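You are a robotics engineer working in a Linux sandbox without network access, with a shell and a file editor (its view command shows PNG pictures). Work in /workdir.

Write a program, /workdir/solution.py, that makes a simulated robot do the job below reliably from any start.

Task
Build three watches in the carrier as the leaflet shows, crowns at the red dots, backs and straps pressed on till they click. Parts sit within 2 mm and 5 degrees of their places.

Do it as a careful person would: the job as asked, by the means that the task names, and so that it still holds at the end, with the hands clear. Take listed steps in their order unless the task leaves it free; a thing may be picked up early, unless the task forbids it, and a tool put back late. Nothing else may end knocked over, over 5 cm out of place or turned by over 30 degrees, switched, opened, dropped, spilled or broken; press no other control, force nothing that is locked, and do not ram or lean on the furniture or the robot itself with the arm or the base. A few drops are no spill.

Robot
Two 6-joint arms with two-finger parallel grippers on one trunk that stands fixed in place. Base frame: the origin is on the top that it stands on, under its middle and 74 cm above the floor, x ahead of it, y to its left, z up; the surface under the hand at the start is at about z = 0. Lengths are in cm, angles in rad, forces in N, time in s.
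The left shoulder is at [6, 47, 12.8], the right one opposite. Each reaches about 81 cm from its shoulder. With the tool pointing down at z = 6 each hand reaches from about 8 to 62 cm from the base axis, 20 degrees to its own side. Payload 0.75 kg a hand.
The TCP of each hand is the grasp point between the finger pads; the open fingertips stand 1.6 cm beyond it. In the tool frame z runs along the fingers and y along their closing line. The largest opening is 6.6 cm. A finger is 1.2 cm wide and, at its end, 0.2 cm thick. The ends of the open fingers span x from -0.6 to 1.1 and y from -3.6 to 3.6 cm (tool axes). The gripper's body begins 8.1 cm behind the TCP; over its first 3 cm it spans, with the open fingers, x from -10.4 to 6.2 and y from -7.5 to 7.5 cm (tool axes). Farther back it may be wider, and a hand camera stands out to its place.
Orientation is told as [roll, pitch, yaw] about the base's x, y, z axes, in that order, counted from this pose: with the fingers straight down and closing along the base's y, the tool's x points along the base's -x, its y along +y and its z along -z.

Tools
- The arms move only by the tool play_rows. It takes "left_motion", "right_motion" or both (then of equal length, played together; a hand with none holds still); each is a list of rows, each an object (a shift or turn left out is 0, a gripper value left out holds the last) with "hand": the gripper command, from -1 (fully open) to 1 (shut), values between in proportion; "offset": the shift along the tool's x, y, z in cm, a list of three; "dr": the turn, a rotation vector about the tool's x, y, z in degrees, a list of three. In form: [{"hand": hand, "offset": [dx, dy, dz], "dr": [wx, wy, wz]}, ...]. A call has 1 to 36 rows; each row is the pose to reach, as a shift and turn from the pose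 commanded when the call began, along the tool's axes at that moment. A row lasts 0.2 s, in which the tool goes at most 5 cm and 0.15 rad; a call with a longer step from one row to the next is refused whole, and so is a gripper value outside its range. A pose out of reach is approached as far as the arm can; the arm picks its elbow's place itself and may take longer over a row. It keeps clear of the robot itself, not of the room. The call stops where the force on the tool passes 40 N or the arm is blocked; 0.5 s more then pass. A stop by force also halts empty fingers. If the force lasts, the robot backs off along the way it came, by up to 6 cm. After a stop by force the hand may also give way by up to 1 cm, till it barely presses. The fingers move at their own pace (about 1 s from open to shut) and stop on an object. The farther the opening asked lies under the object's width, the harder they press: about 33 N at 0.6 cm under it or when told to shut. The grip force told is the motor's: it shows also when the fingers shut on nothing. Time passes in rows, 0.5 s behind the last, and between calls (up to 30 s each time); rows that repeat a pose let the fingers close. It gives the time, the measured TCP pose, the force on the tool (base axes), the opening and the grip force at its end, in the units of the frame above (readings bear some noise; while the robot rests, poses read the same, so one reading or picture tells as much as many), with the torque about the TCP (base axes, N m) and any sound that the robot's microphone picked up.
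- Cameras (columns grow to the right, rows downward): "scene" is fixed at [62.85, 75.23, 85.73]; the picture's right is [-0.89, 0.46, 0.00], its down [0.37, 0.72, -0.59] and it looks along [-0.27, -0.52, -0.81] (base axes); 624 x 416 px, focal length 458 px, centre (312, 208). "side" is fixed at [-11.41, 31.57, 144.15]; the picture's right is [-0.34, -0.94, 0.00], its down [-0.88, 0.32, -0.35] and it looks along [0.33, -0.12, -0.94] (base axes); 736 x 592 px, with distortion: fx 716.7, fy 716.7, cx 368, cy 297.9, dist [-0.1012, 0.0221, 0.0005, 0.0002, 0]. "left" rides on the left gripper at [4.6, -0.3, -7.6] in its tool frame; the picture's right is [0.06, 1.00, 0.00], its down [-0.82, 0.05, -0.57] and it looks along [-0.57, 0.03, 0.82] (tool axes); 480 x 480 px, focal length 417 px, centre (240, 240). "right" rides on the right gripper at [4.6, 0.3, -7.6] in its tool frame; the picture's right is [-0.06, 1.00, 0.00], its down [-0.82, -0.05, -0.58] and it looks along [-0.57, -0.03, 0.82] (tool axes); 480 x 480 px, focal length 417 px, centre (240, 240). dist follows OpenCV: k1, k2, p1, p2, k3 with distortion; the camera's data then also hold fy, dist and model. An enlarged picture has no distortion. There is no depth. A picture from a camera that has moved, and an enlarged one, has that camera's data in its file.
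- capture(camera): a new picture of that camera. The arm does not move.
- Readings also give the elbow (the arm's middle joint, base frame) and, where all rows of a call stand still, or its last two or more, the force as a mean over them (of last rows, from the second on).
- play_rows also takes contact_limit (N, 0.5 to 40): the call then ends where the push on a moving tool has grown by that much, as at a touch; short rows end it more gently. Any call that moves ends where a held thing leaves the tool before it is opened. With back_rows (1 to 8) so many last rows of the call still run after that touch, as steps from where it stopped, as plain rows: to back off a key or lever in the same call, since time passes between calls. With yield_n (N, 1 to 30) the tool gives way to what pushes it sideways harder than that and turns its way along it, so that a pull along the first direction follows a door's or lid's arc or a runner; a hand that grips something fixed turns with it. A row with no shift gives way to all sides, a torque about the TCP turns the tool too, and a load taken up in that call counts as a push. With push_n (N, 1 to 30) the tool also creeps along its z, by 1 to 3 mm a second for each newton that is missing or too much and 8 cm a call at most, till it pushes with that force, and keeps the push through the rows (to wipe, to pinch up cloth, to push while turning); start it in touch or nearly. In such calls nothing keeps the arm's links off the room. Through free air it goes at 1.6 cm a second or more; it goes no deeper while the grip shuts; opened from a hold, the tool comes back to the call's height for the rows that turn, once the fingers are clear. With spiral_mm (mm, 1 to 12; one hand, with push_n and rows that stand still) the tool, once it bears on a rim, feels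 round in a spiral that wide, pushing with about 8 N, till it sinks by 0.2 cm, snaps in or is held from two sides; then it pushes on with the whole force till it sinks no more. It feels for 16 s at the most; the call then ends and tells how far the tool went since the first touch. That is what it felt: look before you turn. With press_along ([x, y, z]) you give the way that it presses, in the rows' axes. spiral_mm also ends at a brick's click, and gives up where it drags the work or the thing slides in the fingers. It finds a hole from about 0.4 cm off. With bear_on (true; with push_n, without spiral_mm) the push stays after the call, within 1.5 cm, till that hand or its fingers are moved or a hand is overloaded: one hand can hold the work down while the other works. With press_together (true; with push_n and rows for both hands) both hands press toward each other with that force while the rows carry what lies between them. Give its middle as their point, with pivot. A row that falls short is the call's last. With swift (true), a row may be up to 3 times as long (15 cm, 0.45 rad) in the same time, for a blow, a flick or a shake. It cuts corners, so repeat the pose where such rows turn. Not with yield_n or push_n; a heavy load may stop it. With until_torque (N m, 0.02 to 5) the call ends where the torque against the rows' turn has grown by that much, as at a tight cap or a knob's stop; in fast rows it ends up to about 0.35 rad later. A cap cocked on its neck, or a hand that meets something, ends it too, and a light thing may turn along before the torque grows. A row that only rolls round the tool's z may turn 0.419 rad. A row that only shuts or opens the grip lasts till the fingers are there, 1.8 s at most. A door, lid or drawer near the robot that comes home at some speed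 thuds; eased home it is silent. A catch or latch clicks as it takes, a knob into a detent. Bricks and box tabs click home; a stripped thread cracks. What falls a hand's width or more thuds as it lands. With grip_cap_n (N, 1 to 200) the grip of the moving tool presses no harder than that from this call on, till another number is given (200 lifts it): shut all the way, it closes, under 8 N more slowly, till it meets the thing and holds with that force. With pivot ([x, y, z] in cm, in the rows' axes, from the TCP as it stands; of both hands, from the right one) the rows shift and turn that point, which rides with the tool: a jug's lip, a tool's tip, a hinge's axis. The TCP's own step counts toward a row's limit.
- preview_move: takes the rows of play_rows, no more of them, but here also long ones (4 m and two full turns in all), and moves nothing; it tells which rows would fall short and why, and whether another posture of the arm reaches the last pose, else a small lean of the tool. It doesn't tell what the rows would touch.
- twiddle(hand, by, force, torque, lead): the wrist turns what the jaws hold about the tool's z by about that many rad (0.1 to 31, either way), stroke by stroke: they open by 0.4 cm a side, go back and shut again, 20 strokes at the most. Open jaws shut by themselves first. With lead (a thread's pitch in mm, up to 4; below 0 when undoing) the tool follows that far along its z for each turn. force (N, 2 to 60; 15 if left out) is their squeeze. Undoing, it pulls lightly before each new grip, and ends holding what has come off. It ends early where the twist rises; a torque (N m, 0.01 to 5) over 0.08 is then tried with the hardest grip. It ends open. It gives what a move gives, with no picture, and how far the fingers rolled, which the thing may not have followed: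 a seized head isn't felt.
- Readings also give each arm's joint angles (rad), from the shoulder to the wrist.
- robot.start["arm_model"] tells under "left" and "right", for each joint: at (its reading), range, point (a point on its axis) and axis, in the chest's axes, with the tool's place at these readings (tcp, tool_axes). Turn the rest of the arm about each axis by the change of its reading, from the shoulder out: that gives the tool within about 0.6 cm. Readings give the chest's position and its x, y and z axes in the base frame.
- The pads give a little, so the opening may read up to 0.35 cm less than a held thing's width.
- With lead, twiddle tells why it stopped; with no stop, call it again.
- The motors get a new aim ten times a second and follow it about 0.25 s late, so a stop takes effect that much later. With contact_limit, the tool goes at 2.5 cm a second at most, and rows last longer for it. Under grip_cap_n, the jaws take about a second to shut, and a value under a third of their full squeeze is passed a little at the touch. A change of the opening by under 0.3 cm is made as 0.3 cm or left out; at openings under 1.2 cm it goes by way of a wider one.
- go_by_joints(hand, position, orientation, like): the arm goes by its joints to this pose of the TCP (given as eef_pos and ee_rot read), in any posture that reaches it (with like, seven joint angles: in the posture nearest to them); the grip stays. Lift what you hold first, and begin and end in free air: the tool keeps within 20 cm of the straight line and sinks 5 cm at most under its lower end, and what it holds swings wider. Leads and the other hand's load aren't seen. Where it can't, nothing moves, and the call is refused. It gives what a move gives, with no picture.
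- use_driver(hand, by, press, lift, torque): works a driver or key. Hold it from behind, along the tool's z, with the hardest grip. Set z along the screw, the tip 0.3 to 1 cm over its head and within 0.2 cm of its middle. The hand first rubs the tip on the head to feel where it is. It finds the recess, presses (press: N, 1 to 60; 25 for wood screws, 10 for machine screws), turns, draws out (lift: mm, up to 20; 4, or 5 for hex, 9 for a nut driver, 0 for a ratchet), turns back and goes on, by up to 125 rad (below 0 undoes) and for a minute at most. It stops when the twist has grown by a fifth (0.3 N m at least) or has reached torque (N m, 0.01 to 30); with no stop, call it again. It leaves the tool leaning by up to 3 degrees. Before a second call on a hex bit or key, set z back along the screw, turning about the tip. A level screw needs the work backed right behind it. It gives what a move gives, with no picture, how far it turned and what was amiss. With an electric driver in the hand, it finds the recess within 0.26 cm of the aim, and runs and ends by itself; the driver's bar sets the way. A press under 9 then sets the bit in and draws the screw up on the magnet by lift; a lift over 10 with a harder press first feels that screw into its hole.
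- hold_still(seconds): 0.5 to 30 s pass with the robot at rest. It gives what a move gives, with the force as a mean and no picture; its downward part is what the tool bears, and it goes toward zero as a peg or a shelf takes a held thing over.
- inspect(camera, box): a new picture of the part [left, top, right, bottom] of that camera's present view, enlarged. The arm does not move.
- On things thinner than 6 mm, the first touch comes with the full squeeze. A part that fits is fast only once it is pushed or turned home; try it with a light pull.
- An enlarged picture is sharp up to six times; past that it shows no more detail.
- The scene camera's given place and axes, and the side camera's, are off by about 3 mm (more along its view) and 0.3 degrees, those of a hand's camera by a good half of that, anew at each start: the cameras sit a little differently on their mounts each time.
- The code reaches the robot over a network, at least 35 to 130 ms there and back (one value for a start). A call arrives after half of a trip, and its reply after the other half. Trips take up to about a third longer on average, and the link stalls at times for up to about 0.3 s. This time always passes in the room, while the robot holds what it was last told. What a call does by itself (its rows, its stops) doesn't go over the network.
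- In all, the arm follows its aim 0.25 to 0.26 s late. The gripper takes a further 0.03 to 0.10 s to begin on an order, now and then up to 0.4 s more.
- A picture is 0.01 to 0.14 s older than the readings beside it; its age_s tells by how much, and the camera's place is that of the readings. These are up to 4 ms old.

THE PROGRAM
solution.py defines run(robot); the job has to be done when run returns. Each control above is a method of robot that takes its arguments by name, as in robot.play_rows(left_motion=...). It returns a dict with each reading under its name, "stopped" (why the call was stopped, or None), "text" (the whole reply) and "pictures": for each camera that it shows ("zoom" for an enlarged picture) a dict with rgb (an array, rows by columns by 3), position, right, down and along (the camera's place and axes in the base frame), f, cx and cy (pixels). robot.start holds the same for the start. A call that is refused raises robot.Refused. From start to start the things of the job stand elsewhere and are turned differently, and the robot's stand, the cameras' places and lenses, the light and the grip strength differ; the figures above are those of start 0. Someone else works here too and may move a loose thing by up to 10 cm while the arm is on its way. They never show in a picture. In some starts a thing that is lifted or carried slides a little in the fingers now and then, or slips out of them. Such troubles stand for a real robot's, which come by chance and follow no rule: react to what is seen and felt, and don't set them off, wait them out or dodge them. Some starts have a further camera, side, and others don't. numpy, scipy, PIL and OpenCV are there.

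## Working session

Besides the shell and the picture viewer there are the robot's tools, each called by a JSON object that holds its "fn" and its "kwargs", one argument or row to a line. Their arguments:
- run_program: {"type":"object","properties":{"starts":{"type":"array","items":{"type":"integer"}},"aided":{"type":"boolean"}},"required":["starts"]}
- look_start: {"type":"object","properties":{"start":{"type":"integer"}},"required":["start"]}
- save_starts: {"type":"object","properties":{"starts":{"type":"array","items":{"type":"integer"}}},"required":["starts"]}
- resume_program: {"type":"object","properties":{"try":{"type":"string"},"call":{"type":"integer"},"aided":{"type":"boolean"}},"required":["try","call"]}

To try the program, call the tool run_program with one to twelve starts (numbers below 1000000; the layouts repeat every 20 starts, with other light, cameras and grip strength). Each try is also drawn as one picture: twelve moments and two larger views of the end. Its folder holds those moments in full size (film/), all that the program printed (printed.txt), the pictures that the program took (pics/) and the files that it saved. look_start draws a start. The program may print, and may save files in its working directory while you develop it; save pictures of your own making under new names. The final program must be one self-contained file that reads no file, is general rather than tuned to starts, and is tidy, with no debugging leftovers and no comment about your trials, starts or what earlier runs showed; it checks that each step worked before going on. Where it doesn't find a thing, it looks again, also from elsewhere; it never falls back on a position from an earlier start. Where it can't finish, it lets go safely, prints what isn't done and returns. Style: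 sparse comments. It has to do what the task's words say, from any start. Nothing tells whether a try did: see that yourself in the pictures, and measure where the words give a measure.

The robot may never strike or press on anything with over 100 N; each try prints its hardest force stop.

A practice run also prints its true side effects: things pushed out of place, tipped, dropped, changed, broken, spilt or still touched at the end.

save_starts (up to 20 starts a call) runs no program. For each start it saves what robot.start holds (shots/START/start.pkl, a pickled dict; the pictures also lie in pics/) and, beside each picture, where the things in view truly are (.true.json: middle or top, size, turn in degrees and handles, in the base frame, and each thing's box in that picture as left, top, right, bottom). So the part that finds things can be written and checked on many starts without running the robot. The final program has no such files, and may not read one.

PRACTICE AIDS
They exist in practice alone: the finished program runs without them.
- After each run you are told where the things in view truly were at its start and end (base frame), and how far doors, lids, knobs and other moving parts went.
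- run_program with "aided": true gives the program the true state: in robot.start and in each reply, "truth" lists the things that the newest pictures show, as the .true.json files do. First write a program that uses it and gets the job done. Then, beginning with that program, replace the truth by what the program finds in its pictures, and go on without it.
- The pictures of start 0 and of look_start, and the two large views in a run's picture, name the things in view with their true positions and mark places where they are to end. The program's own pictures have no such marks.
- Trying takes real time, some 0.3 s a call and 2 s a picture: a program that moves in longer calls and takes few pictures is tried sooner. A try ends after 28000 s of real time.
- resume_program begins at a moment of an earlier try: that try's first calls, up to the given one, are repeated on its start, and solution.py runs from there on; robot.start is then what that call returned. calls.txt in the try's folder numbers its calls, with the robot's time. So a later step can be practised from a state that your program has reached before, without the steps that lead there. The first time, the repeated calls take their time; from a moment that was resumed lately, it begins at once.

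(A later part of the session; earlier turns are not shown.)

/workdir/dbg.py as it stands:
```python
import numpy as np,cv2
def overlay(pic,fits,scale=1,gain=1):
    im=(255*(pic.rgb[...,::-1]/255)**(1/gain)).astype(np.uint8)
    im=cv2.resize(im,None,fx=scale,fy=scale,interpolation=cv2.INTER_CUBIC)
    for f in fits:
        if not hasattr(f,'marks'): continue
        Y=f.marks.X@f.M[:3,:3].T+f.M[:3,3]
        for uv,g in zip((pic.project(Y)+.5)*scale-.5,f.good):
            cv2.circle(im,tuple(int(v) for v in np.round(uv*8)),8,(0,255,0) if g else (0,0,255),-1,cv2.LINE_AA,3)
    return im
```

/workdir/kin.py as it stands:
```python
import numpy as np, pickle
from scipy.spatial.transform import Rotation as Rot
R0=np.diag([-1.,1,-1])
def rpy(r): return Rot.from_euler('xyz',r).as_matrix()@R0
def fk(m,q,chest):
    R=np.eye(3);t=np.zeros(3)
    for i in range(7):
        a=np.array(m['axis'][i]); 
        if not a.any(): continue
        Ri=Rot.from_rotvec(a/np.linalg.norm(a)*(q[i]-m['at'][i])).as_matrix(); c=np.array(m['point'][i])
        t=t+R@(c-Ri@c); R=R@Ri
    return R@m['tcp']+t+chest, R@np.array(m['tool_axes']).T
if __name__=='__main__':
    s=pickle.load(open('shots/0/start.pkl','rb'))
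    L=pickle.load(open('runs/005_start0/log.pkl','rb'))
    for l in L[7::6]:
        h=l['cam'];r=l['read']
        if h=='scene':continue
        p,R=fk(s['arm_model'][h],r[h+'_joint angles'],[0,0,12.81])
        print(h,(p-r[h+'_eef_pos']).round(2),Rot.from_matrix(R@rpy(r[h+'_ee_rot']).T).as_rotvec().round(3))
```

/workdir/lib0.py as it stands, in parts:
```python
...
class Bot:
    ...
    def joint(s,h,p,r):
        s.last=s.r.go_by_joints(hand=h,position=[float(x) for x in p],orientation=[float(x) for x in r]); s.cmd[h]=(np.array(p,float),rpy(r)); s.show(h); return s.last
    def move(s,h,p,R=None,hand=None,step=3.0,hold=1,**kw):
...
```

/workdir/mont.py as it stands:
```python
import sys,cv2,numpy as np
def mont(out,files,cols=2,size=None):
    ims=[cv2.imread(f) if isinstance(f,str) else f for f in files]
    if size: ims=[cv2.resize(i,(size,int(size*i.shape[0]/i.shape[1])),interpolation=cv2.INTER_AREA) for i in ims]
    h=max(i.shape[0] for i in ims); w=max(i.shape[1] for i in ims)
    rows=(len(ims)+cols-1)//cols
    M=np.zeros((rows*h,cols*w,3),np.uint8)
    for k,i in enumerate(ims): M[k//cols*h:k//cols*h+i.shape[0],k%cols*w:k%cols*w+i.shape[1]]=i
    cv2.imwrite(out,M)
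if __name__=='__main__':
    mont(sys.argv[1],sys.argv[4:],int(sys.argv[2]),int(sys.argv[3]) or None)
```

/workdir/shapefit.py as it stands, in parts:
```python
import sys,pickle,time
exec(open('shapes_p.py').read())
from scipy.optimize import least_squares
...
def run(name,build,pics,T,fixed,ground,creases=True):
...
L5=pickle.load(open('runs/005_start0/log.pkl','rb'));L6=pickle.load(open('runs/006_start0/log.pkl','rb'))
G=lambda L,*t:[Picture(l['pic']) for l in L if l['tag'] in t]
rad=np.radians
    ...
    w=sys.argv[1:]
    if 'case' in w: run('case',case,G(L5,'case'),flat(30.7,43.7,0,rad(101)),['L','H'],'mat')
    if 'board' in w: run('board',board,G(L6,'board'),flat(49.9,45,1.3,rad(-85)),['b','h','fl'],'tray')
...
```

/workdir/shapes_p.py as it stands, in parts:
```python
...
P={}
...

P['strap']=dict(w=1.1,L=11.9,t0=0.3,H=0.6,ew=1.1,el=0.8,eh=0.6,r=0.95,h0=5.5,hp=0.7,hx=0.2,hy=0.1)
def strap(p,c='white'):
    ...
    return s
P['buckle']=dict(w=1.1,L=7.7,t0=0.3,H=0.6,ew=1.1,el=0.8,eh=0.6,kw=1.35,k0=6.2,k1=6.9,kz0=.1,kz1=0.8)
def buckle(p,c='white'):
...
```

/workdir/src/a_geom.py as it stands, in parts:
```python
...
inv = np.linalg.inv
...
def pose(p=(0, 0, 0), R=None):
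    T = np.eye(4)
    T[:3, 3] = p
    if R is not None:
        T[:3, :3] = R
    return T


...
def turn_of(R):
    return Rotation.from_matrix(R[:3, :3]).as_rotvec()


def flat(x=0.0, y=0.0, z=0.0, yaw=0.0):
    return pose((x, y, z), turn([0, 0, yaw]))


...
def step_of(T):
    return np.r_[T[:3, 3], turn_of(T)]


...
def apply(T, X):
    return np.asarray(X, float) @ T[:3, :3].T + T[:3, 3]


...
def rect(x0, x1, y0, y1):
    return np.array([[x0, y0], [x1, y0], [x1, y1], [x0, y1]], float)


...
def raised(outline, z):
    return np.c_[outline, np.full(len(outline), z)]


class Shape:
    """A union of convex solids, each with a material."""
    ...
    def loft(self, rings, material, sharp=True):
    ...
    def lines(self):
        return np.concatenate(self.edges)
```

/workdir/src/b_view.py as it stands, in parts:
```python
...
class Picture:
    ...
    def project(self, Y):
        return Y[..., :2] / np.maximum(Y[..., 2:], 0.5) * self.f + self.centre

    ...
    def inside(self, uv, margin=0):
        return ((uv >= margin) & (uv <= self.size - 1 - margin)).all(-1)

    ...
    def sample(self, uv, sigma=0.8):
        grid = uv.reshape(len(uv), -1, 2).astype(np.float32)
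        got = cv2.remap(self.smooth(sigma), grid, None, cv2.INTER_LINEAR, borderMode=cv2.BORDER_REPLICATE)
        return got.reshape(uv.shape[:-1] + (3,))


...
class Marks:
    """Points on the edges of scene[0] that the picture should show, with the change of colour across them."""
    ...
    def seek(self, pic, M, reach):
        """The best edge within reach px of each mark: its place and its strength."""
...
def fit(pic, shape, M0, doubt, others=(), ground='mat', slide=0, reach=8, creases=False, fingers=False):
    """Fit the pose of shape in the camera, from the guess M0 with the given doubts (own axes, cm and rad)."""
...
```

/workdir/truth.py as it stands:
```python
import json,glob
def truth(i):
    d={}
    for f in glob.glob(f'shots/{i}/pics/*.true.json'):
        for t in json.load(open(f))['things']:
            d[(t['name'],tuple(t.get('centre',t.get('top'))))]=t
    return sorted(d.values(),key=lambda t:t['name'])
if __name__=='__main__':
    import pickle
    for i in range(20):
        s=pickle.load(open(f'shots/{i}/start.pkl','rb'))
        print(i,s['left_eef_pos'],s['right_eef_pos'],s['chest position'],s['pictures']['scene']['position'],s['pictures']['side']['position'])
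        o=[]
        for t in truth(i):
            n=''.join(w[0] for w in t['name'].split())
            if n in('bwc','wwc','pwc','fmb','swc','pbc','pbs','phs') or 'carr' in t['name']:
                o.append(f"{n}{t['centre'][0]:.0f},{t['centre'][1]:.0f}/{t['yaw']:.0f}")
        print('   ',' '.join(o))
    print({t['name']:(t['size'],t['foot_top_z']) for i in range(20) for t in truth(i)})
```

View /workdir/v/a.png

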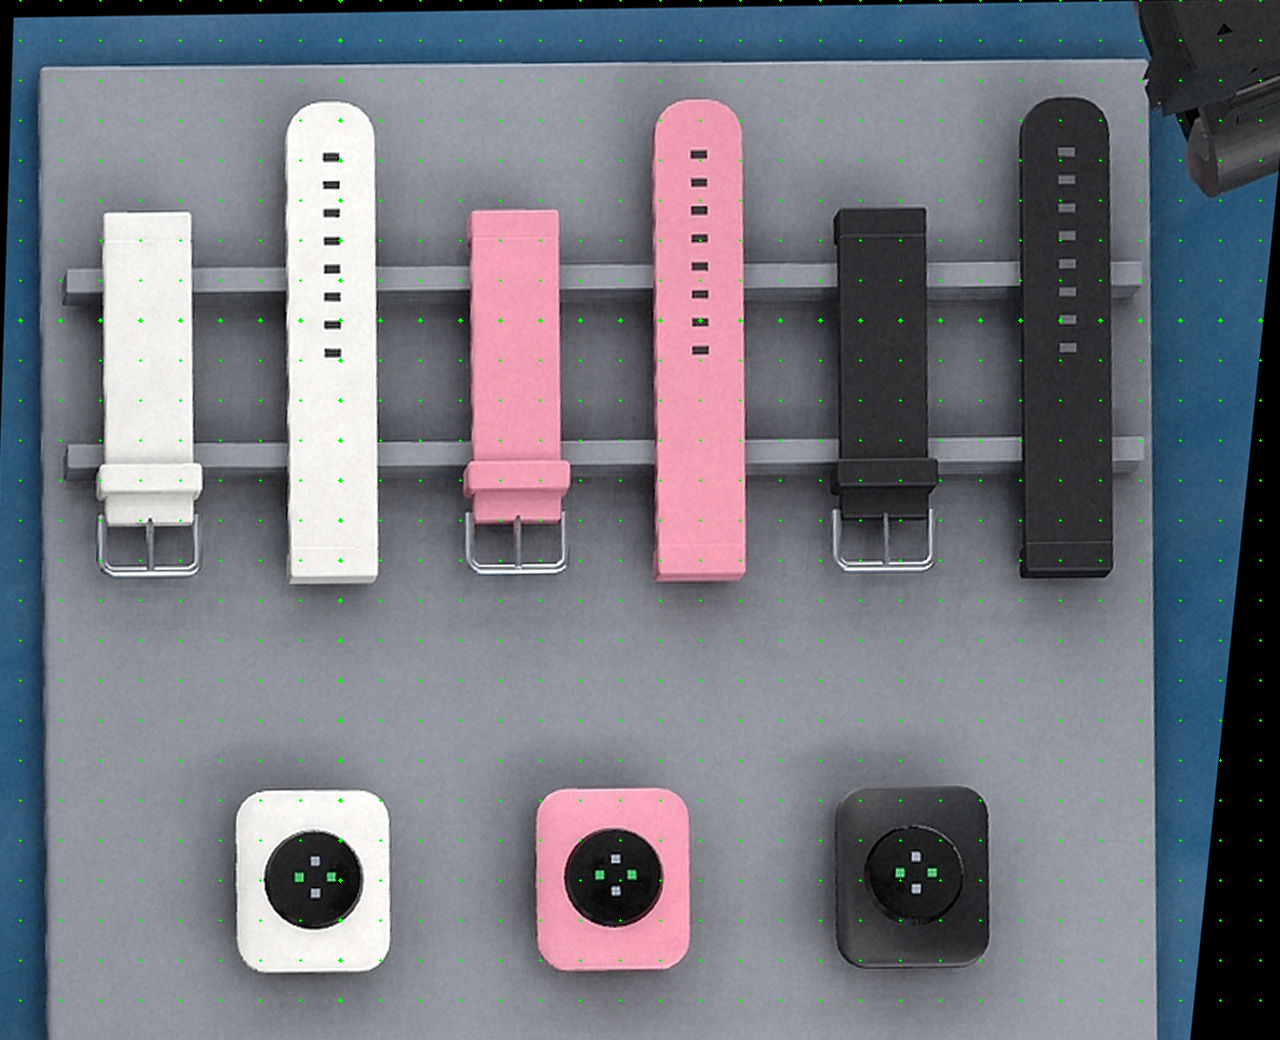

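```bash
cd /workdir; python3 - <<'E'
import re
s=open('shapes_p.py').read()
s=re.sub(r"P\['case'\]=dict\(.*\)","P['case']=dict(a=1.95,b=2.3,r=0.8,H=1.05,t=0.3,ci=0.1,cz=0.1,co=0.05,coz=0.05,fl=0.25,dx=1.3,dy=1.65,ox0=-0.3,ox1=0.9,oy0=-1.25,oy1=-0.35,l0=1.135,l1=1.485,L=3.15,lh=0.9,lz=0.1,lf=0.29,lf0=0.12,Lf=3.1,cx=2.2,cr=0.3,ch=0.56,k=2.9,kh=0.7,z0=0.1)",s)
s=s.replace("L=11.9,t0=0.3,H=0.6,ew=1.1,el=0.8,eh=0.6,r=0.95,h0=5.5","L=11.9,t0=0.3,H=0.6,ew=1.1,el=0.7,eh=0.6,r=0.95,h0=5.6")
s=s.replace("L=7.7,t0=0.3,H=0.6,ew=1.1,el=0.8,eh=0.6,kw=1.35,k0=6.2,k1=6.9,kz0=.1,kz1=0.8","L=7.6,t0=0.3,H=0.6,ew=1.1,el=0.7,eh=0.6,kw=1.25,k0=6.3,k1=6.95,kz0=.15,kz1=0.75")
s+='''
P['finger']=dict(x0=-0.5,x1=0.5,z=1.55,y0=-0.03,y1=0.12,X0=-2.4,X1=2.8,Y0=0.4,Y1=2.6)
def finger(p,op,s=None):
    s=s or Shape()
    for a in(-1,1): s.loft([raised((rect(p.x0,p.x1,p.y0,p.y1)+[0,op/2])*[1,a],p.z),raised((rect(p.X0,p.X1,p.Y0,p.Y1)+[0,op/2])*[1,a],-4)],'finger')
    return s
def mount(side):
    s=1 if side=='left' else -1
    R=np.array([[0.06*s,1,0],[-0.82,0.05*s,-0.57],[-0.57,0.03*s,0.82]]).T; u,_,vt=np.linalg.svd(R)
    return pose([4.6,-0.3*s,-7.6],u@vt)
'''
open('shapes_p.py','w').write(s)
s=open('shapefit.py').read()
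s=s.replace("['L','H'],'mat')","['L','lh'],'mat')")
s+='''    if 'strap' in w:
        run('strap',strap,G(L5,'strap_full'),flat(37.1,-17.3,1.0,rad(-111))@flat(0,-5.95),['L','H'],'tray')
        run('buckle',buckle,G(L5,'strap'),flat(37.4,-12.5,1.0,rad(-111))@flat(0,4.55),['w','H'],'tray')
'''
open('shapefit.py','w').write(s)
E
python3 shapefit.py case strap
cat > t1.py <<'E'
from shapefit import *
from kin import rpy
for h,L in (('left',L5),('right',L5)):
    Ts=[inv(pose(l['read'][h+'_eef_pos'],rpy(l['read'][h+'_ee_rot'])))@Picture(l['pic']).told for l in L if l['cam']==h]
    print(h,np.mean(Ts,0).round(4),np.std(Ts,0).max())
ls=[l for l in L5 if l['tag'] in('finger','fingerz')]
pics=[Picture(l['pic']) for l in ls]; ops=[l['read']['left_opening'] for l in ls]
Mt=inv(np.mean([inv(pose(l['read']['left_eef_pos'],rpy(l['read']['left_ee_rot'])))@Picture(l['pic']).told for l in L5 if l['cam']=='left'],0))
par=dict(P['finger'],dy=0.15); keys=list(par); x0=np.array(list(par.values()))
def bf(x,op):
    p=NS(**dict(zip(keys,x))); return finger(p,op),Mt@flat(0,p.dy)
x=x0.copy()
for reach in (30,20,12,8,5,3,3):
    D=[]
    for pic,op in zip(pics,ops):
        sh,M=bf(x,op); m=Marks(pic,[(sh,M)],'mat',fingers=True); f,st=m.seek(pic,M,reach); k=(st>3)&(m.X[:,2]>-1.5); D.append((m.edge[k],m.t[k],m.across[k],f[k]))
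    def res(x):
        o=[(x-x0)/1.0]
        for pic,op,(e,t,ac,f) in zip(pics,ops,D):
            sh,M=bf(x,op);E=sh.lines(); o.append(((f-pic.project(apply(M,E[e,0]+t[:,None]*(E[e,1]-E[e,0]))))*ac).sum(1))
        return np.concatenate(o)
    r=least_squares(res,x,loss='cauchy',f_scale=reach/4); x=r.x
print(dict(zip(keys,x.round(3).tolist())),np.median(abs(r.fun)))
ims=[]
for pic,op in zip(pics,ops):
    sh,M=bf(x,op); ims.append(overlay(pic,[fit(pic,sh,M,[.001]*6,fingers=True,reach=3)],gain=1.5))
mont('v/a.png',[ims[i] for i in (0,2,3,4,5,6)],3)
E
python3 t1.py
```

```text
med res [0.17, 0.19, 0.18, 0.18, 0.19, 0.13, 0.14]
a=1.955 b=2.297 r=0.789 H=0.951 t=0.343 ci=0.009 cz=0.188? co=0.000 coz=-0.000 fl=0.243? dx=1.300? dy=1.650? ox0=-0.300? ox1=0.900? oy0=-1.250? oy1=-0.350? l0=1.135 l1=1.489 lz=0.098 lf=0.287 lf0=0.123 Lf=3.101 cx=2.173 cr=0.300 ch=0.599 k=2.905 kh=0.699 z0=0.176?
med res [0.16, 0.15, 0.17, 0.25, 0.19, 0.17, 0.16]
a=1.952 b=2.295 r=0.791 H=0.954 t=0.321 ci=-0.007 cz=0.017? co=-0.001 coz=-0.000 fl=0.247 dx=1.293 dy=1.645 ox0=-0.298 ox1=0.898 oy0=-1.250 oy1=-0.352 l0=1.135 l1=1.488 lz=0.099 lf=0.289 lf0=0.124 Lf=3.100 cx=2.171 cr=0.300 ch=0.602 k=2.908 kh=0.695 z0=0.175
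share 0.97 err 0.35 cam err [-0.2   0.08 -0.01] [ 0.2  0.5 -0.8]
share 0.87 err 0.39 cam err [-0.13  0.13  0.11] [-0.6  0.7 -0.8]
share 0.94 err 0.38 cam err [-0.12  0.13 -0.11] [ 0.5  0.7 -0.6]
share 0.9 err 0.43 cam err [ 0.29  0.32 -0.07] [-0.   0.4 -0.9]
share 0.95 err 0.39 cam err [ 0.32  0.21 -0.15] [ 0.1 -0.3 -0.9]
share 0.99 err 0.37 cam err [-0.2  -0.19  0.01] [-0.1  0.7 -0.7]
share 0.88 err 0.42 cam err [ 0.38 -0.2  -0.06] [-0.6  0.1 -0.8]
med res [0.08, 0.07, 0.09, 0.1, 0.09]
w=1.100 t0=0.341 ew=1.082 el=0.683? eh=0.588? r=0.896? h0=5.606? hp=0.701 hx=0.189 hy=0.088
med res [0.09, 0.07, 0.09, 0.1, 0.09]
w=1.100 t0=0.341 ew=1.081 el=0.682? eh=0.587? r=0.892? h0=5.606? hp=0.701 hx=0.189 hy=0.088
share 1.0 err 0.12 cam err [ 0.11  0.33 -0.19] [-3.7 -2.9  0.6]
share 1.0 err 0.09 cam err [-0.05  0.17 -0.42] [-4.2 -1.5  0.7]
share 1.0 err 0.19 cam err [0.19 0.53 0.47] [-3.5 -3.3 -0.1]
share 0.97 err 0.26 cam err [-0.05  0.21  0.12] [-3.4 -0.6  2.5]
share 0.95 err 0.14 cam err [-0.48  0.68  0.4 ] [-3.8 -2.4  0.6]
med res [0.13, 0.33, 0.13, 0.14, 0.2]
L=7.769? t0=0.382 ew=1.098 el=0.713? eh=0.603? kw=1.271 k0=6.387? k1=7.068? kz0=0.243? kz1=0.836?
med res [0.12, 0.54, 0.15, 0.16, 0.22]
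L=7.740? t0=0.384 ew=1.099 el=0.726? eh=0.600? kw=1.270 k0=6.373? k1=7.049? kz0=0.248? kz1=0.833?
share 0.95 err 0.26 cam err [-0.03  0.45 -0.37] [-4.1 -3.2  0.6]
share 0.59 err 0.47 cam err [ 4.74  0.39 -0.68] [-4.5 15.5  4.1]
share 0.91 err 0.3 cam err [-0.5   0.8   0.36] [-4.4 -5.3 -0.3]
share 0.96 err 0.39 cam err [-0.27  0.34  0.1 ] [-3.5 -0.9  2. ]
share 0.98 err 0.34 cam err [-0.47  0.45  0.76] [-4.1 -4.1 -0. ]
left [[ 0.06   -0.8168 -0.5737  4.5995]
 [ 0.9982  0.0492  0.0345 -0.3921]
 [ 0.     -0.5748  0.8183 -7.6203]
 [ 0.      0.      0.      1.    ]] 0.02008946662468053
right [[-6.0000e-02 -8.1700e-01 -5.7360e-01  4.6723e+00]
 [ 9.9820e-01 -4.8900e-02 -3.4800e-02  3.1730e-01]
 [ 4.0000e-04 -5.7460e-01  8.1840e-01 -7.5189e+00]
 [ 0.0000e+00  0.0000e+00  0.0000e+00  1.0000e+00]] 0.015814175948361712
{'x0': -0.508, 'x1': 0.544, 'z': 1.604, 'y0': -0.018, 'y1': -0.009, 'X0': -2.428, 'X1': 1.76, 'Y0': 2.207, 'Y1': 0.519, 'dy': -0.108} 0.3311738104129395
```

View /workdir/v/a.png

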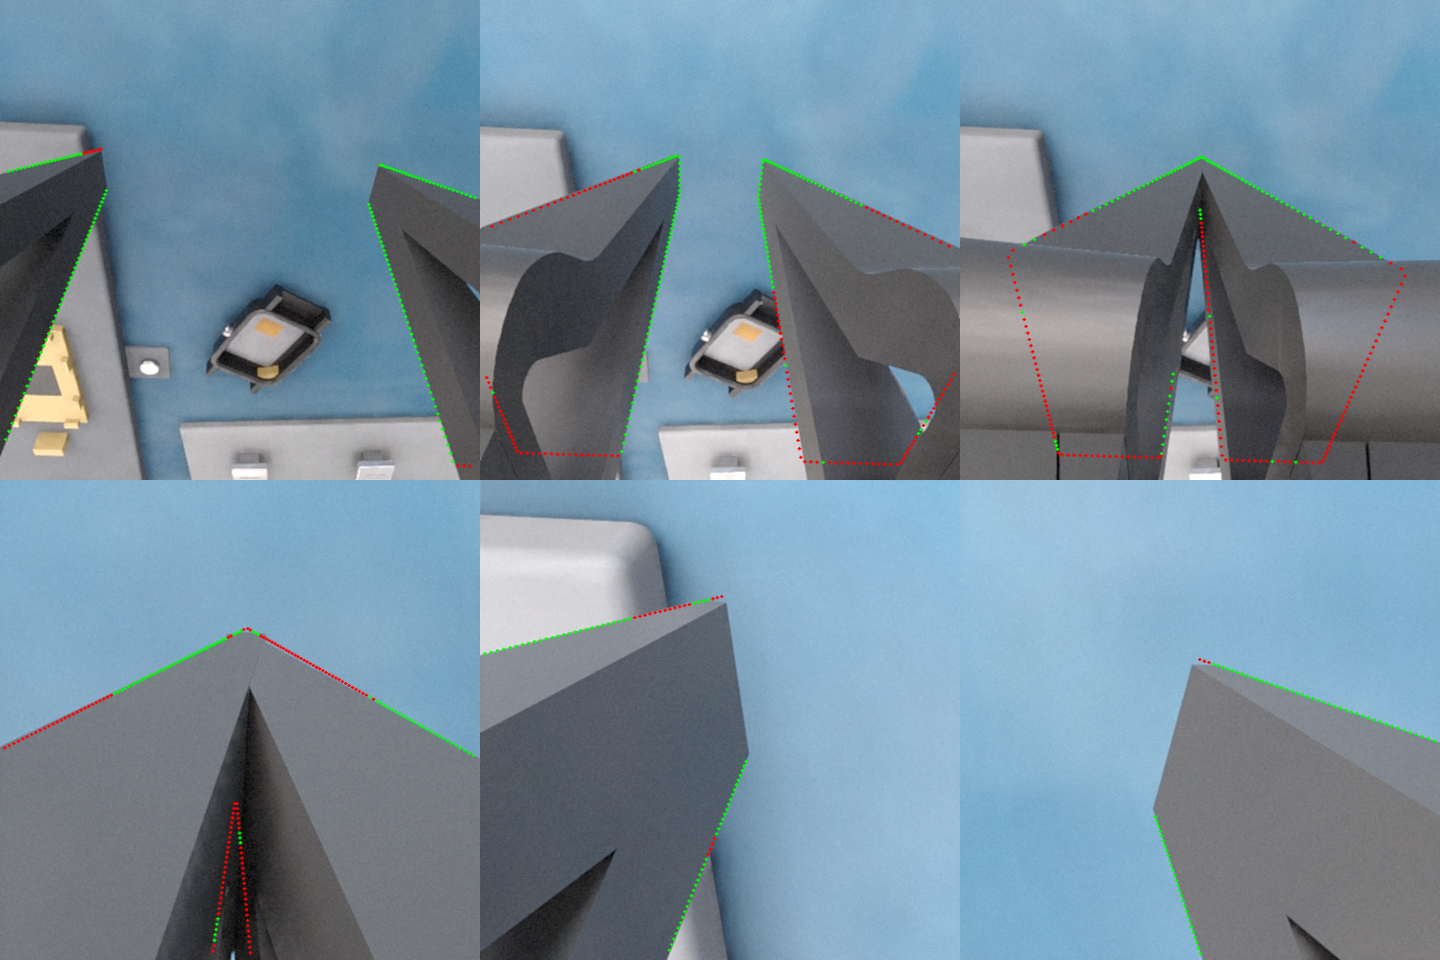

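```bash
cd /workdir; cat > t1.py <<'E'
from shapefit import *
from kin import rpy
ims=[]
for i in range(20):
    s=pickle.load(open(f'shots/{i}/start.pkl','rb')); o=[]
    for h in('left','right'):
        p=Picture(s['pictures'][h]); T=inv(pose(s[h+'_eef_pos'],rpy(s[h+'_ee_rot'])))@p.told
        o.append(f"{T[:3,3].round(2)} {np.degrees(turn_of(inv(mount(h))@T)).round(2)} f={p.f} {p.size} {'dist' in s['pictures'][h]}")
        if i<10: ims.append(cv2.resize((255*(p.rgb[125:215,70:410,::-1]/255)**.7).astype(np.uint8),None,fx=2,fy=1))
    print(i,*o)
mont('v/a.png',ims,2)
E
python3 t1.py
```

```text
0 [ 4.6  -0.37 -7.62] [-0.24  0.03  0.  ] f=417.3 [480 480] False [ 4.69  0.32 -7.51] [-0.3  -0.2  -0.12] f=417.3 [480 480] False
1 [ 4.56 -0.38 -7.63] [-0.26  0.14 -0.03] f=417.3 [480 480] False [ 4.65  0.31 -7.54] [-0.26 -0.14 -0.15] f=417.3 [480 480] False
2 [ 4.58 -0.39 -7.65] [-0.24  0.1  -0.1 ] f=417.3 [480 480] False [ 4.66  0.31 -7.54] [-0.23 -0.15 -0.16] f=417.3 [480 480] False
3 [ 4.59 -0.37 -7.64] [-0.31 -0.05 -0.05] f=417.3 [480 480] False [ 4.66  0.32 -7.52] [-0.32 -0.22 -0.04] f=417.3 [480 480] False
4 [ 4.59 -0.37 -7.64] [-0.23  0.1   0.13] f=417.3 [480 480] False [ 4.68  0.3  -7.51] [-0.25 -0.09  0.03] f=417.3 [480 480] False
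5 [ 4.61 -0.4  -7.63] [-0.42  0.06 -0.01] f=417.3 [480 480] False [ 4.67  0.29 -7.53] [-0.33 -0.14 -0.03] f=417.3 [480 480] False
6 [ 4.58 -0.38 -7.65] [-0.21  0.06  0.03] f=417.3 [480 480] False [ 4.66  0.31 -7.53] [-0.22 -0.12 -0.02] f=417.3 [480 480] False
7 [ 4.61 -0.4  -7.63] [-0.32  0.06 -0.  ] f=417.3 [480 480] False [ 4.67  0.31 -7.52] [-0.32 -0.24 -0.06] f=417.3 [480 480] False
8 [ 4.62 -0.41 -7.62] [-0.35  0.15  0.1 ] f=417.3 [480 480] False [ 4.66  0.29 -7.5 ] [-0.34 -0.06  0.04] f=417.3 [480 480] False
9 [ 4.58 -0.39 -7.62] [-0.43  0.1   0.05] f=417.3 [480 480] False [ 4.66  0.32 -7.52] [-0.42 -0.1  -0.02] f=417.3 [480 480] False
10 [ 4.56 -0.38 -7.64] [-0.28  0.17  0.06] f=417.3 [480 480] False [ 4.65  0.28 -7.53] [-0.27 -0.14 -0.08] f=417.3 [480 480] False
11 [ 4.58 -0.38 -7.63] [-0.26  0.11 -0.09] f=417.3 [480 480] False [ 4.67  0.32 -7.52] [-0.27 -0.19 -0.07] f=417.3 [480 480] False
12 [ 4.58 -0.37 -7.63] [-0.32  0.07  0.02] f=417.3 [480 480] False [ 4.68  0.31 -7.54] [-0.36 -0.11 -0.  ] f=417.3 [480 480] False
13 [ 4.6  -0.38 -7.63] [-0.33  0.17 -0.06] f=417.3 [480 480] False [ 4.7   0.32 -7.53] [-0.37 -0.11 -0.03] f=417.3 [480 480] False
14 [ 4.58 -0.41 -7.62] [-0.24  0.17 -0.03] f=417.3 [480 480] False [ 4.67  0.33 -7.51] [-0.3  -0.09 -0.11] f=417.3 [480 480] False
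15 [ 4.59 -0.4  -7.61] [-0.3   0.13  0.04] f=417.3 [480 480] False [ 4.66  0.33 -7.54] [-0.26 -0.17  0.02] f=417.3 [480 480] False
16 [ 4.6  -0.4  -7.61] [-0.38  0.15 -0.05] f=417.3 [480 480] False [ 4.69  0.32 -7.52] [-0.35 -0.09 -0.14] f=417.3 [480 480] False
17 [ 4.62 -0.36 -7.66] [-0.43  0.04  0.11] f=417.3 [480 480] False [ 4.65  0.29 -7.54] [-0.37 -0.24  0.07] f=417.3 [480 480] False
18 [ 4.57 -0.4  -7.64] [-0.24  0.02 -0.03] f=417.3 [480 480] False [ 4.67  0.34 -7.53] [-0.31 -0.28 -0.  ] f=417.3 [480 480] False
19 [ 4.57 -0.37 -7.62] [-0.17  0.12  0.07] f=417.3 [480 480] False [ 4.68  0.3  -7.53] [-0.14 -0.09  0.02] f=417.3 [480 480] False
```

View /workdir/v/a.png

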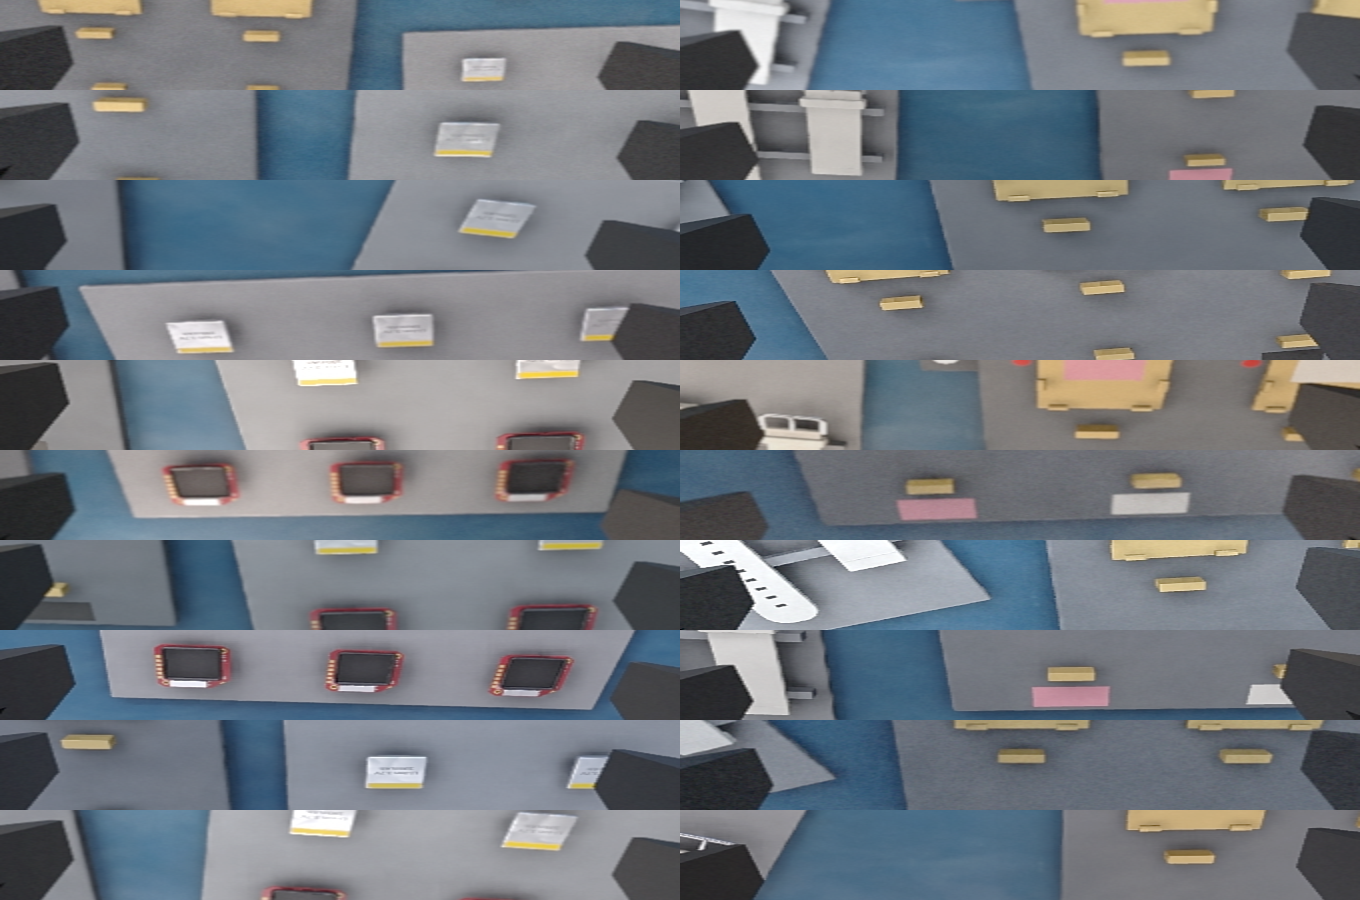

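```bash
cd /workdir; cat > t1.py <<'E'
from shapefit import *
from kin import rpy
ls=[l for l in L5 if l['tag'] in('finger','fingerz') and l['read']['left_opening']>1]
pics=[Picture(l['pic']) for l in ls]; ops=[l['read']['left_opening'] for l in ls]
Mt=inv(np.mean([inv(pose(l['read']['left_eef_pos'],rpy(l['read']['left_ee_rot'])))@Picture(l['pic']).told for l in L5 if l['cam']=='left'],0))
par=dict(x0=-0.5,x1=0.54,z=1.6,y0=0,y1=0.12,X0=-2.45,X1=2.0,Y0=0.4,Y1=2.7,dy=-0.1); keys=list(par); x0=np.array(list(par.values()))
sd=np.array([.3,.3,.3,.3,.02,.5,.5,.2,.3,.5])
def bf(x,op):
    p=NS(**dict(zip(keys,x))); return finger(p,op),Mt@flat(0,p.dy)
x=x0.copy()
for reach in (20,12,8,5,3,3):
    D=[]
    for pic,op in zip(pics,ops):
        sh,M=bf(x,op); m=Marks(pic,[(sh,M)],'mat',fingers=True); f,st=m.seek(pic,M,reach); k=(st>3)&(m.X[:,2]>-1.5); D.append((m.edge[k],m.t[k],m.across[k],f[k]))
    def res(x):
        o=[(x-x0)/sd]
        for pic,op,(e,t,ac,f) in zip(pics,ops,D):
            sh,M=bf(x,op);E=sh.lines(); o.append(((f-pic.project(apply(M,E[e,0]+t[:,None]*(E[e,1]-E[e,0]))))*ac).sum(1))
        return np.concatenate(o)
    r=least_squares(res,x,loss='cauchy',f_scale=reach/4); x=r.x
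print(dict(zip(keys,x.round(3).tolist())),np.median(abs(r.fun)))
ims=[]
for pic,op in zip(pics,ops):
    sh,M=bf(x,op); ims.append(overlay(pic,[fit(pic,sh,M,[.001]*6,fingers=True,reach=3)],gain=1.5))
mont('v/a.png',[ims[i] for i in (1,3,4)],3)
print(inv(Mt).round(4))
Mr=np.mean([inv(pose(l['read']['right_eef_pos'],rpy(l['read']['right_ee_rot'])))@Picture(l['pic']).told for l in L5 if l['cam']=='right'],0)
for i in range(20):
    s=pickle.load(open(f'shots/{i}/start.pkl','rb')); o=[]
    for h,M0 in(('left',Mt),('right',inv(Mr))):
        p=Picture(s['pictures'][h]); sh,_=bf(x,s[h+'_opening'])
        f=fit(p,sh,M0,[.3,.3,.3,.003,.003,.003],fingers=True,slide=20,reach=11)
        o.append(f"{step_of(inv(M0)@f.M)[:3].round(2)} {np.degrees(step_of(inv(M0)@f.M)[3:]).round(1)} {f.share:.2f} {f.error:.2f}")
    if i<8: print(i,*o)
E
python3 t1.py
```

```text
{'x0': -0.524, 'x1': 0.485, 'z': 1.636, 'y0': 0.002, 'y1': 0.153, 'X0': -2.409, 'X1': 1.666, 'Y0': 0.506, 'Y1': 2.484, 'dy': -0.105} 0.17744428811296342
[[ 0.06   -0.8168 -0.5737  4.5995]
 [ 0.9982  0.0492  0.0345 -0.3921]
 [ 0.     -0.5748  0.8183 -7.6203]
 [ 0.      0.      0.      1.    ]]
0 [ 0.   -0.1  -0.03] [0.1 0.1 0. ] 0.96 0.18 [0.33 0.02 0.19] [ 0.   0.2 -0.1] 0.96 0.30
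1 [ 0.34  0.04 -0.09] [0.1 0.1 0.2] 0.97 0.23 [ 0.41  0.12 -0.14] [-0.   0.1  0. ] 0.95 0.19
2 [-0.03 -0.23  0.12] [0.  0.  0.1] 0.93 0.17 [0.26 0.16 0.09] [-0.1  0.1 -0.1] 0.97 0.22
3 [ 0.31 -0.07 -0.22] [-0.   0.1  0.1] 0.97 0.17 [ 0.45  0.08 -0.12] [ 0.   0.1 -0.2] 0.98 0.28
4 [ 0.56 -0.07 -0.07] [0.1 0.1 0.1] 0.88 0.26 [0.1  0.06 0.16] [ 0.   0.1 -0.1] 0.95 0.29
5 [ 0.04 -0.08  0.05] [0.1 0.1 0.1] 0.71 0.27 [-0.02  0.04  0.3 ] [ 0.   0.  -0.2] 0.94 0.23
6 [ 0.57 -0.09 -0.13] [-0.1  0.1  0.2] 0.68 0.28 [0.53 0.06 0.02] [-0.   0.1 -0.1] 0.95 0.23
7 [ 0.28 -0.04 -0.07] [-0.1  0.1  0.1] 0.99 0.18 [ 0.23 -0.07  0.14] [-0.1  0.1 -0. ] 0.98 0.22
```

View /workdir/v/a.png

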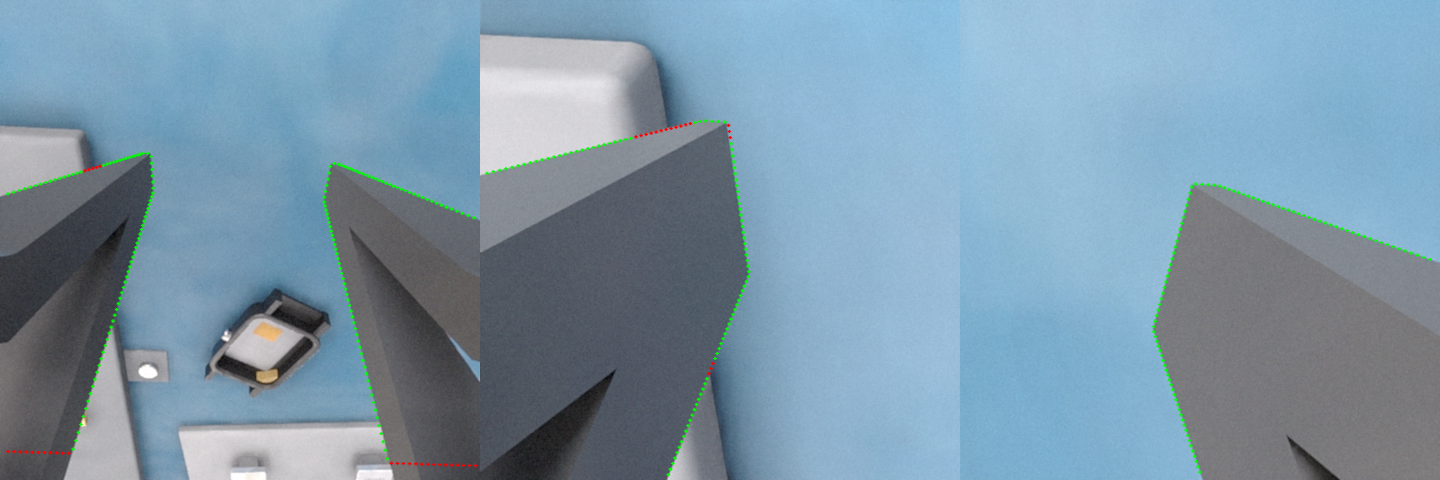

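```bash
cd /workdir; cat > body.py <<'E'
def run(robot):
    b=Bot(robot); b.show=lambda h:None; out=[]
    def rec(h,pic=True,tag=''):
        p=b.pic(h) if pic else None
        out.append(dict(h=h,cmd=b.cmd[h],read={k:v for k,v in b.last.items() if k!='pictures'},pic=p,tag=tag))
    b.joint('right',[25,-30,20],[0,0,0])
    for h in('left','right'):
        c=np.array([34.3,10.5,5.5])
        b.joint(h,c+[0,0,6],[0,0,0]); print(b.last['text']); rec(h)
        b.move(h,c); rec(h)
        b.last=robot.hold_still(seconds=2); rec(h,tag='wait')
        for ax in range(3):
            for k in [1,2,3,4,6,8,6,4,2,0,-2,-4,-6,-4,-2,0]:
                d=np.zeros(3); d[ax]=0.2*k; b.move(h,c+d,hold=0); rec(h,k%4==0 or k==6,tag=f'ax{ax}')
        try: print(robot.preview_move(**{h+'_motion':[{'offset':[0,0,-1]}]})['text'])
        except Exception as e: print(e)
        b.move(h,c+[0,0,10]); b.move(h,[25,30 if h=='left' else -30,20])
    pickle.dump(out,open('log.pkl','wb'))
E
cat lib0.py body.py > solution.py
```

```text
(no output)
```

{"fn": "run_program", "kwargs": {
  "starts": [0],
  "aided": true
}}

```text
start 0: the program crashed; ended at 52 s after 86 calls; force stops 0; side effects: none; picture: runs/007_start0/film.png
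truly, at the start (base frame, cm): black watch case middle [32.7, 29.3, 0.5], turned -119.0 degrees; framed main board middle [49.9, 45.0, 1.5], turned -85.0 degrees; silver watch cell middle [42.3, 44.3, 1.5], turned -85.0 degrees; white watch case middle [37.7, 59.0, 0.5], turned 56.0 degrees; framed main board middle [50.6, 37.5, 1.5], turned -85.0 degrees; silver watch cell middle [43.0, 36.8, 1.5], turned -85.0 degrees; pink watch case middle [30.7, 43.9, 0.5], turned 101.0 degrees; framed main board middle [51.3, 30.1, 1.5], turned -85.0 degrees; silver watch cell middle [43.7, 29.4, 1.5], turned -85.0 degrees; black back cover middle [19.3, -26.0, 1.6], turned -111.0 degrees; black buckle strap middle [31.0, -29.7, 1.4], turned -111.0 degrees; black holed strap middle [30.6, -34.5, 1.3], turned -111.0 degrees; white back cover middle [24.6, -12.0, 1.6], turned -111.0 degrees; white buckle strap middle [37.4, -12.5, 1.4], turned -111.0 degrees; white holed strap middle [37.1, -17.3, 1.3], turned -111.0 degrees; pink back cover middle [22.0, -19.0, 1.6], turned -111.0 degrees
truly, at the end (base frame, cm): black watch case middle [32.7, 29.3, 0.5], turned -119.0 degrees; framed main board middle [49.9, 45.0, 1.5], turned -85.0 degrees; silver watch cell middle [42.3, 44.3, 1.5], turned -85.0 degrees; white watch case middle [37.7, 59.0, 0.5], turned 56.0 degrees; framed main board middle [50.6, 37.5, 1.5], turned -85.0 degrees; silver watch cell middle [43.0, 36.8, 1.5], turned -85.0 degrees; pink watch case middle [30.7, 43.9, 0.5], turned 101.0 degrees; framed main board middle [51.3, 30.1, 1.5], turned -85.0 degrees; silver watch cell middle [43.7, 29.4, 1.5], turned -85.0 degrees; black back cover middle [19.3, -26.0, 1.6], turned -111.0 degrees; black buckle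 strap middle [31.0, -29.7, 1.4], turned -111.0 degrees; black holed strap middle [30.6, -34.5, 1.3], turned -111.0 degrees; white back cover middle [24.6, -12.0, 1.6], turned -111.0 degrees; white buckle strap middle [37.4, -12.5, 1.4], turned -111.0 degrees; white holed strap middle [37.1, -17.3, 1.3], turned -111.0 degrees; pink back cover middle [22.0, -19.0, 1.6], turned -111.0 degrees
clock: 3.7
left_eef_pos: [34.34, 10.68, 11.4]
left_ee_rot: [0.009, 0.005, 0.0]
left_contact_force: [1.5, -1.9, 3.9]
left_ft_torque: [0.19, 0.19, -0.03]
left_opening: 6.59
left_grip_force: 0.1
left_joint angles: [0.909, 0.396, 0.0, 1.403, 0.0, 1.353, 0.908]
left_elbow: [16.5, 33.49, 38.21]
right_eef_pos: [24.96, -29.88, 19.39]
right_ee_rot: [-0.016, 0.018, 0.0]
right_contact_force: [6.8, 6.0, 3.0]
right_ft_torque: [-0.16, 0.19, 0.01]
right_opening: 6.59
right_grip_force: 0.0
right_joint angles: [0.733, -0.319, 0.0, 2.016, 0.0, 1.468, 0.733]
right_elbow: [3.19, -49.5, 43.21]
chest position: [-0.01, 0.02, 12.82]
chest axes: [[1.0, 0.0, 0.0], [0.0, 1.0, 0.0], [0.0, 0.0, 1.0]]
every row is in reach
Traceback (most recent call last):
  File "solution.py", line 43, in run
    b.joint(h,c+[0,0,6],[0,0,0]); print(b.last['text']); rec(h)
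    ~~~~~~~^^^^^^^^^^^^^^^^^^^^^
  File "solution.py", line 12, in joint
    s.last=s.r.go_by_joints(hand=h,position=[float(x) for x in p],orientation=[float(x) for x in r]); s.cmd[h]=(np.array(p,float),rpy(r)); s.show(h); return s.last
           ~~~~~~~~~~~~~~~~^^^^^^^^^^^^^^^^^^^^^^^^^^^^^^^^^^^^^^^^^^^^^^^^^^^^^^^^^^^^^^^^^^^^^^^^^
Refused: it found no way there; nothing moved
```

```bash
cd /workdir; cat > t2.py <<'E'
from shapefit import *
from truth import truth
def ortho(d,z,S=2):
    p=Picture(d); xs=np.arange(0,80,1/S); ys=np.arange(-70,70,1/S); X,Y=np.meshgrid(xs,ys,indexing='ij')
    Yc=apply(inv(p.told),np.dstack([X,Y,X*0+z])); uv=p.project(Yc)
    if 'dist' in d: uv=cv2.projectPoints(Yc.reshape(-1,3),np.zeros(3),np.zeros(3),np.array([[p.f,0,p.centre[0]],[0,p.f,p.centre[1]],[0,0,1]]),np.array(d['dist'],float))[0].reshape(uv.shape)
    return p.sample(uv)*p.inside(uv)[...,None]
out={};ims=[]
for i in range(20):
    s=pickle.load(open(f'shots/{i}/start.pkl','rb')); G=0
    for c in('side','scene','left','right')[:2]:
        im=ortho(s['pictures'][c],1.5); hsv=cv2.cvtColor(im.astype(np.uint8),cv2.COLOR_RGB2HSV)
        G=np.maximum(G,((hsv[...,0]>12)&(hsv[...,0]<30)&(hsv[...,1]>80)&(hsv[...,2]>60)).astype(np.float32))
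        if c=='side': ims.append(im[::-1,::-1,::-1].astype(np.uint8))
    best=(0,)
    for a in np.arange(-120,-60,1.5):
        k=np.arange(-30,31)/2; X,Y=np.meshgrid(k,k,indexing='ij'); Q=apply(inv(flat(0,0,0,rad(a))),np.dstack([X,Y,X*0])); x=(Q[...,0]+4)%8-4;y=Q[...,1]
        t=(abs(Q[...,0])<12)*(((abs(x)<2.3)&(abs(y)<3.55)&~((abs(x)<1.4)&(abs(y)<1.2)))|((abs(x)<.8)&(abs(y[...,None]-[5.53,11.73,-4.93,-8.03]).min(-1)<.4)))
        r=cv2.filter2D(G,-1,t.astype(np.float32)-0.1); j=np.unravel_index(r.argmax(),r.shape)
        if r.max()>best[0]: best=(r.max(),j[0]/2,j[1]/2-70,a)
    T=flat(best[1],best[2],1.5,rad(best[3])); out[i]=best[1:]
    N=apply(T,[[x,0,0] for x in(-8,0,8)])[:,:2]; d=lambda p,s:np.round(norm(np.array(p)[...,:2]-[6,47*s],axis=-1)).astype(int)
    tr=truth(i); L=[t['centre'] for t in tr if 'board' in t['name'] or 'cell' in t['name']]; Rr=[t['centre'] for t in tr if 'strap' in t['name'] or 'back' in t['name']]; C=[t['centre'] for t in tr if 'case' in t['name']]
    print(i,np.round(best),'nest L',d(N,1),'R',d(N,-1),'Ltray L',d(L,1).min(),d(L,1).max(),'R',d(L,-1).min(),'Rtray R',d(Rr,-1).min(),d(Rr,-1).max(),'L',d(Rr,1).min(),'cases',d(C,1))
pickle.dump(out,open('carriers.pkl','wb'))
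mont('v/a.png',ims,5)
E
python3 t2.py
```

```text
0 [301.  35.  10. -90.] nest L [41 47 54] R [71 64 57] Ltray L 36 48 R 85 Rtray R 25 47 L 62 cases [32 25 34]
1 [298.  34. -10. -90.] nest L [57 64 71] R [53 47 41] Ltray L 43 58 R 68 Rtray R 21 39 L 86 cases [40 19 31]
2 [302.  34.   0. -90.] nest L [48 55 62] R [62 55 48] Ltray L 38 49 R 81 Rtray R 17 36 L 75 cases [31 39 21]
3 [281.  34.  -9. -90.] nest L [56 63 70] R [54 48 41] Ltray L 42 58 R 66 Rtray R 18 38 L 83 cases [35 25 53]
4 [318.  35.  -0. -90.] nest L [49 56 63] R [62 55 48] Ltray L 35 50 R 76 Rtray R 25 46 L 74 cases [29 19 36]
5 [298.  30.   0. -90.] nest L [46 53 60] R [60 53 46] Ltray L 31 46 R 73 Rtray R 17 35 L 74 cases [25 21 33]
6 [257.  34.   0. -90.] nest L [48 55 62] R [62 55 49] Ltray L 37 52 R 75 Rtray R 22 39 L 72 cases [22 23 33]
7 [285.  25.  10. -90.] nest L [35 42 49] R [68 60 53] Ltray L 26 35 R 88 Rtray R 25 48 L 61 cases [17 52 16]
8 [283.  36.  -5. -90.] nest L [53 60 67] R [58 51 45] Ltray L 41 55 R 71 Rtray R 24 41 L 79 cases [26 43 33]
9 [305.  35.   0. -90.] nest L [49 55 62] R [62 55 49] Ltray L 38 50 R 77 Rtray R 20 42 L 76 cases [56 24 38]
10 [314.  35.  -0. -90.] nest L [49 56 63] R [62 55 48] Ltray L 38 52 R 77 Rtray R 23 45 L 72 cases [24 28 36]
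11 [304.  25.   0. -90.] nest L [43 51 58] R [58 51 43] Ltray L 27 41 R 73 Rtray R 17 36 L 70 cases [25 29 30]
12 [318.  30.   6. -90.] nest L [41 48 55] R [65 58 51] Ltray L 32 45 R 77 Rtray R 22 43 L 70 cases [29 21 22]
13 [266.  35. -10. -90.] nest L [57 64 71] R [54 47 41] Ltray L 41 55 R 66 Rtray R 20 39 L 85 cases [31 22 50]
14 [261.  26.   6. -90.] nest L [38 45 52] R [65 57 50] Ltray L 26 40 R 75 Rtray R 22 44 L 66 cases [22 19 24]
15 [284.  35. -10. -90.] nest L [57 64 72] R [53 47 41] Ltray L 42 55 R 67 Rtray R 18 34 L 84 cases [27 28 41]
16 [244.  35.   0. -90.] nest L [49 55 62] R [62 55 49] Ltray L 37 47 R 78 Rtray R 22 44 L 73 cases [26 17 36]
17 [269.  35.   0. -90.] nest L [48 55 62] R [63 56 49] Ltray L 40 52 R 75 Rtray R 23 45 L 76 cases [33 29 25]
18 [301.  35.  -0. -90.] nest L [49 56 63] R [62 55 48] Ltray L 33 45 R 76 Rtray R 22 44 L 74 cases [17 38 52]
19 [224.  30.   0. -92.] nest L [46 53 60] R [60 53 46] Ltray L 34 47 R 77 Rtray R 23 40 L 77 cases [33 23 25]
```

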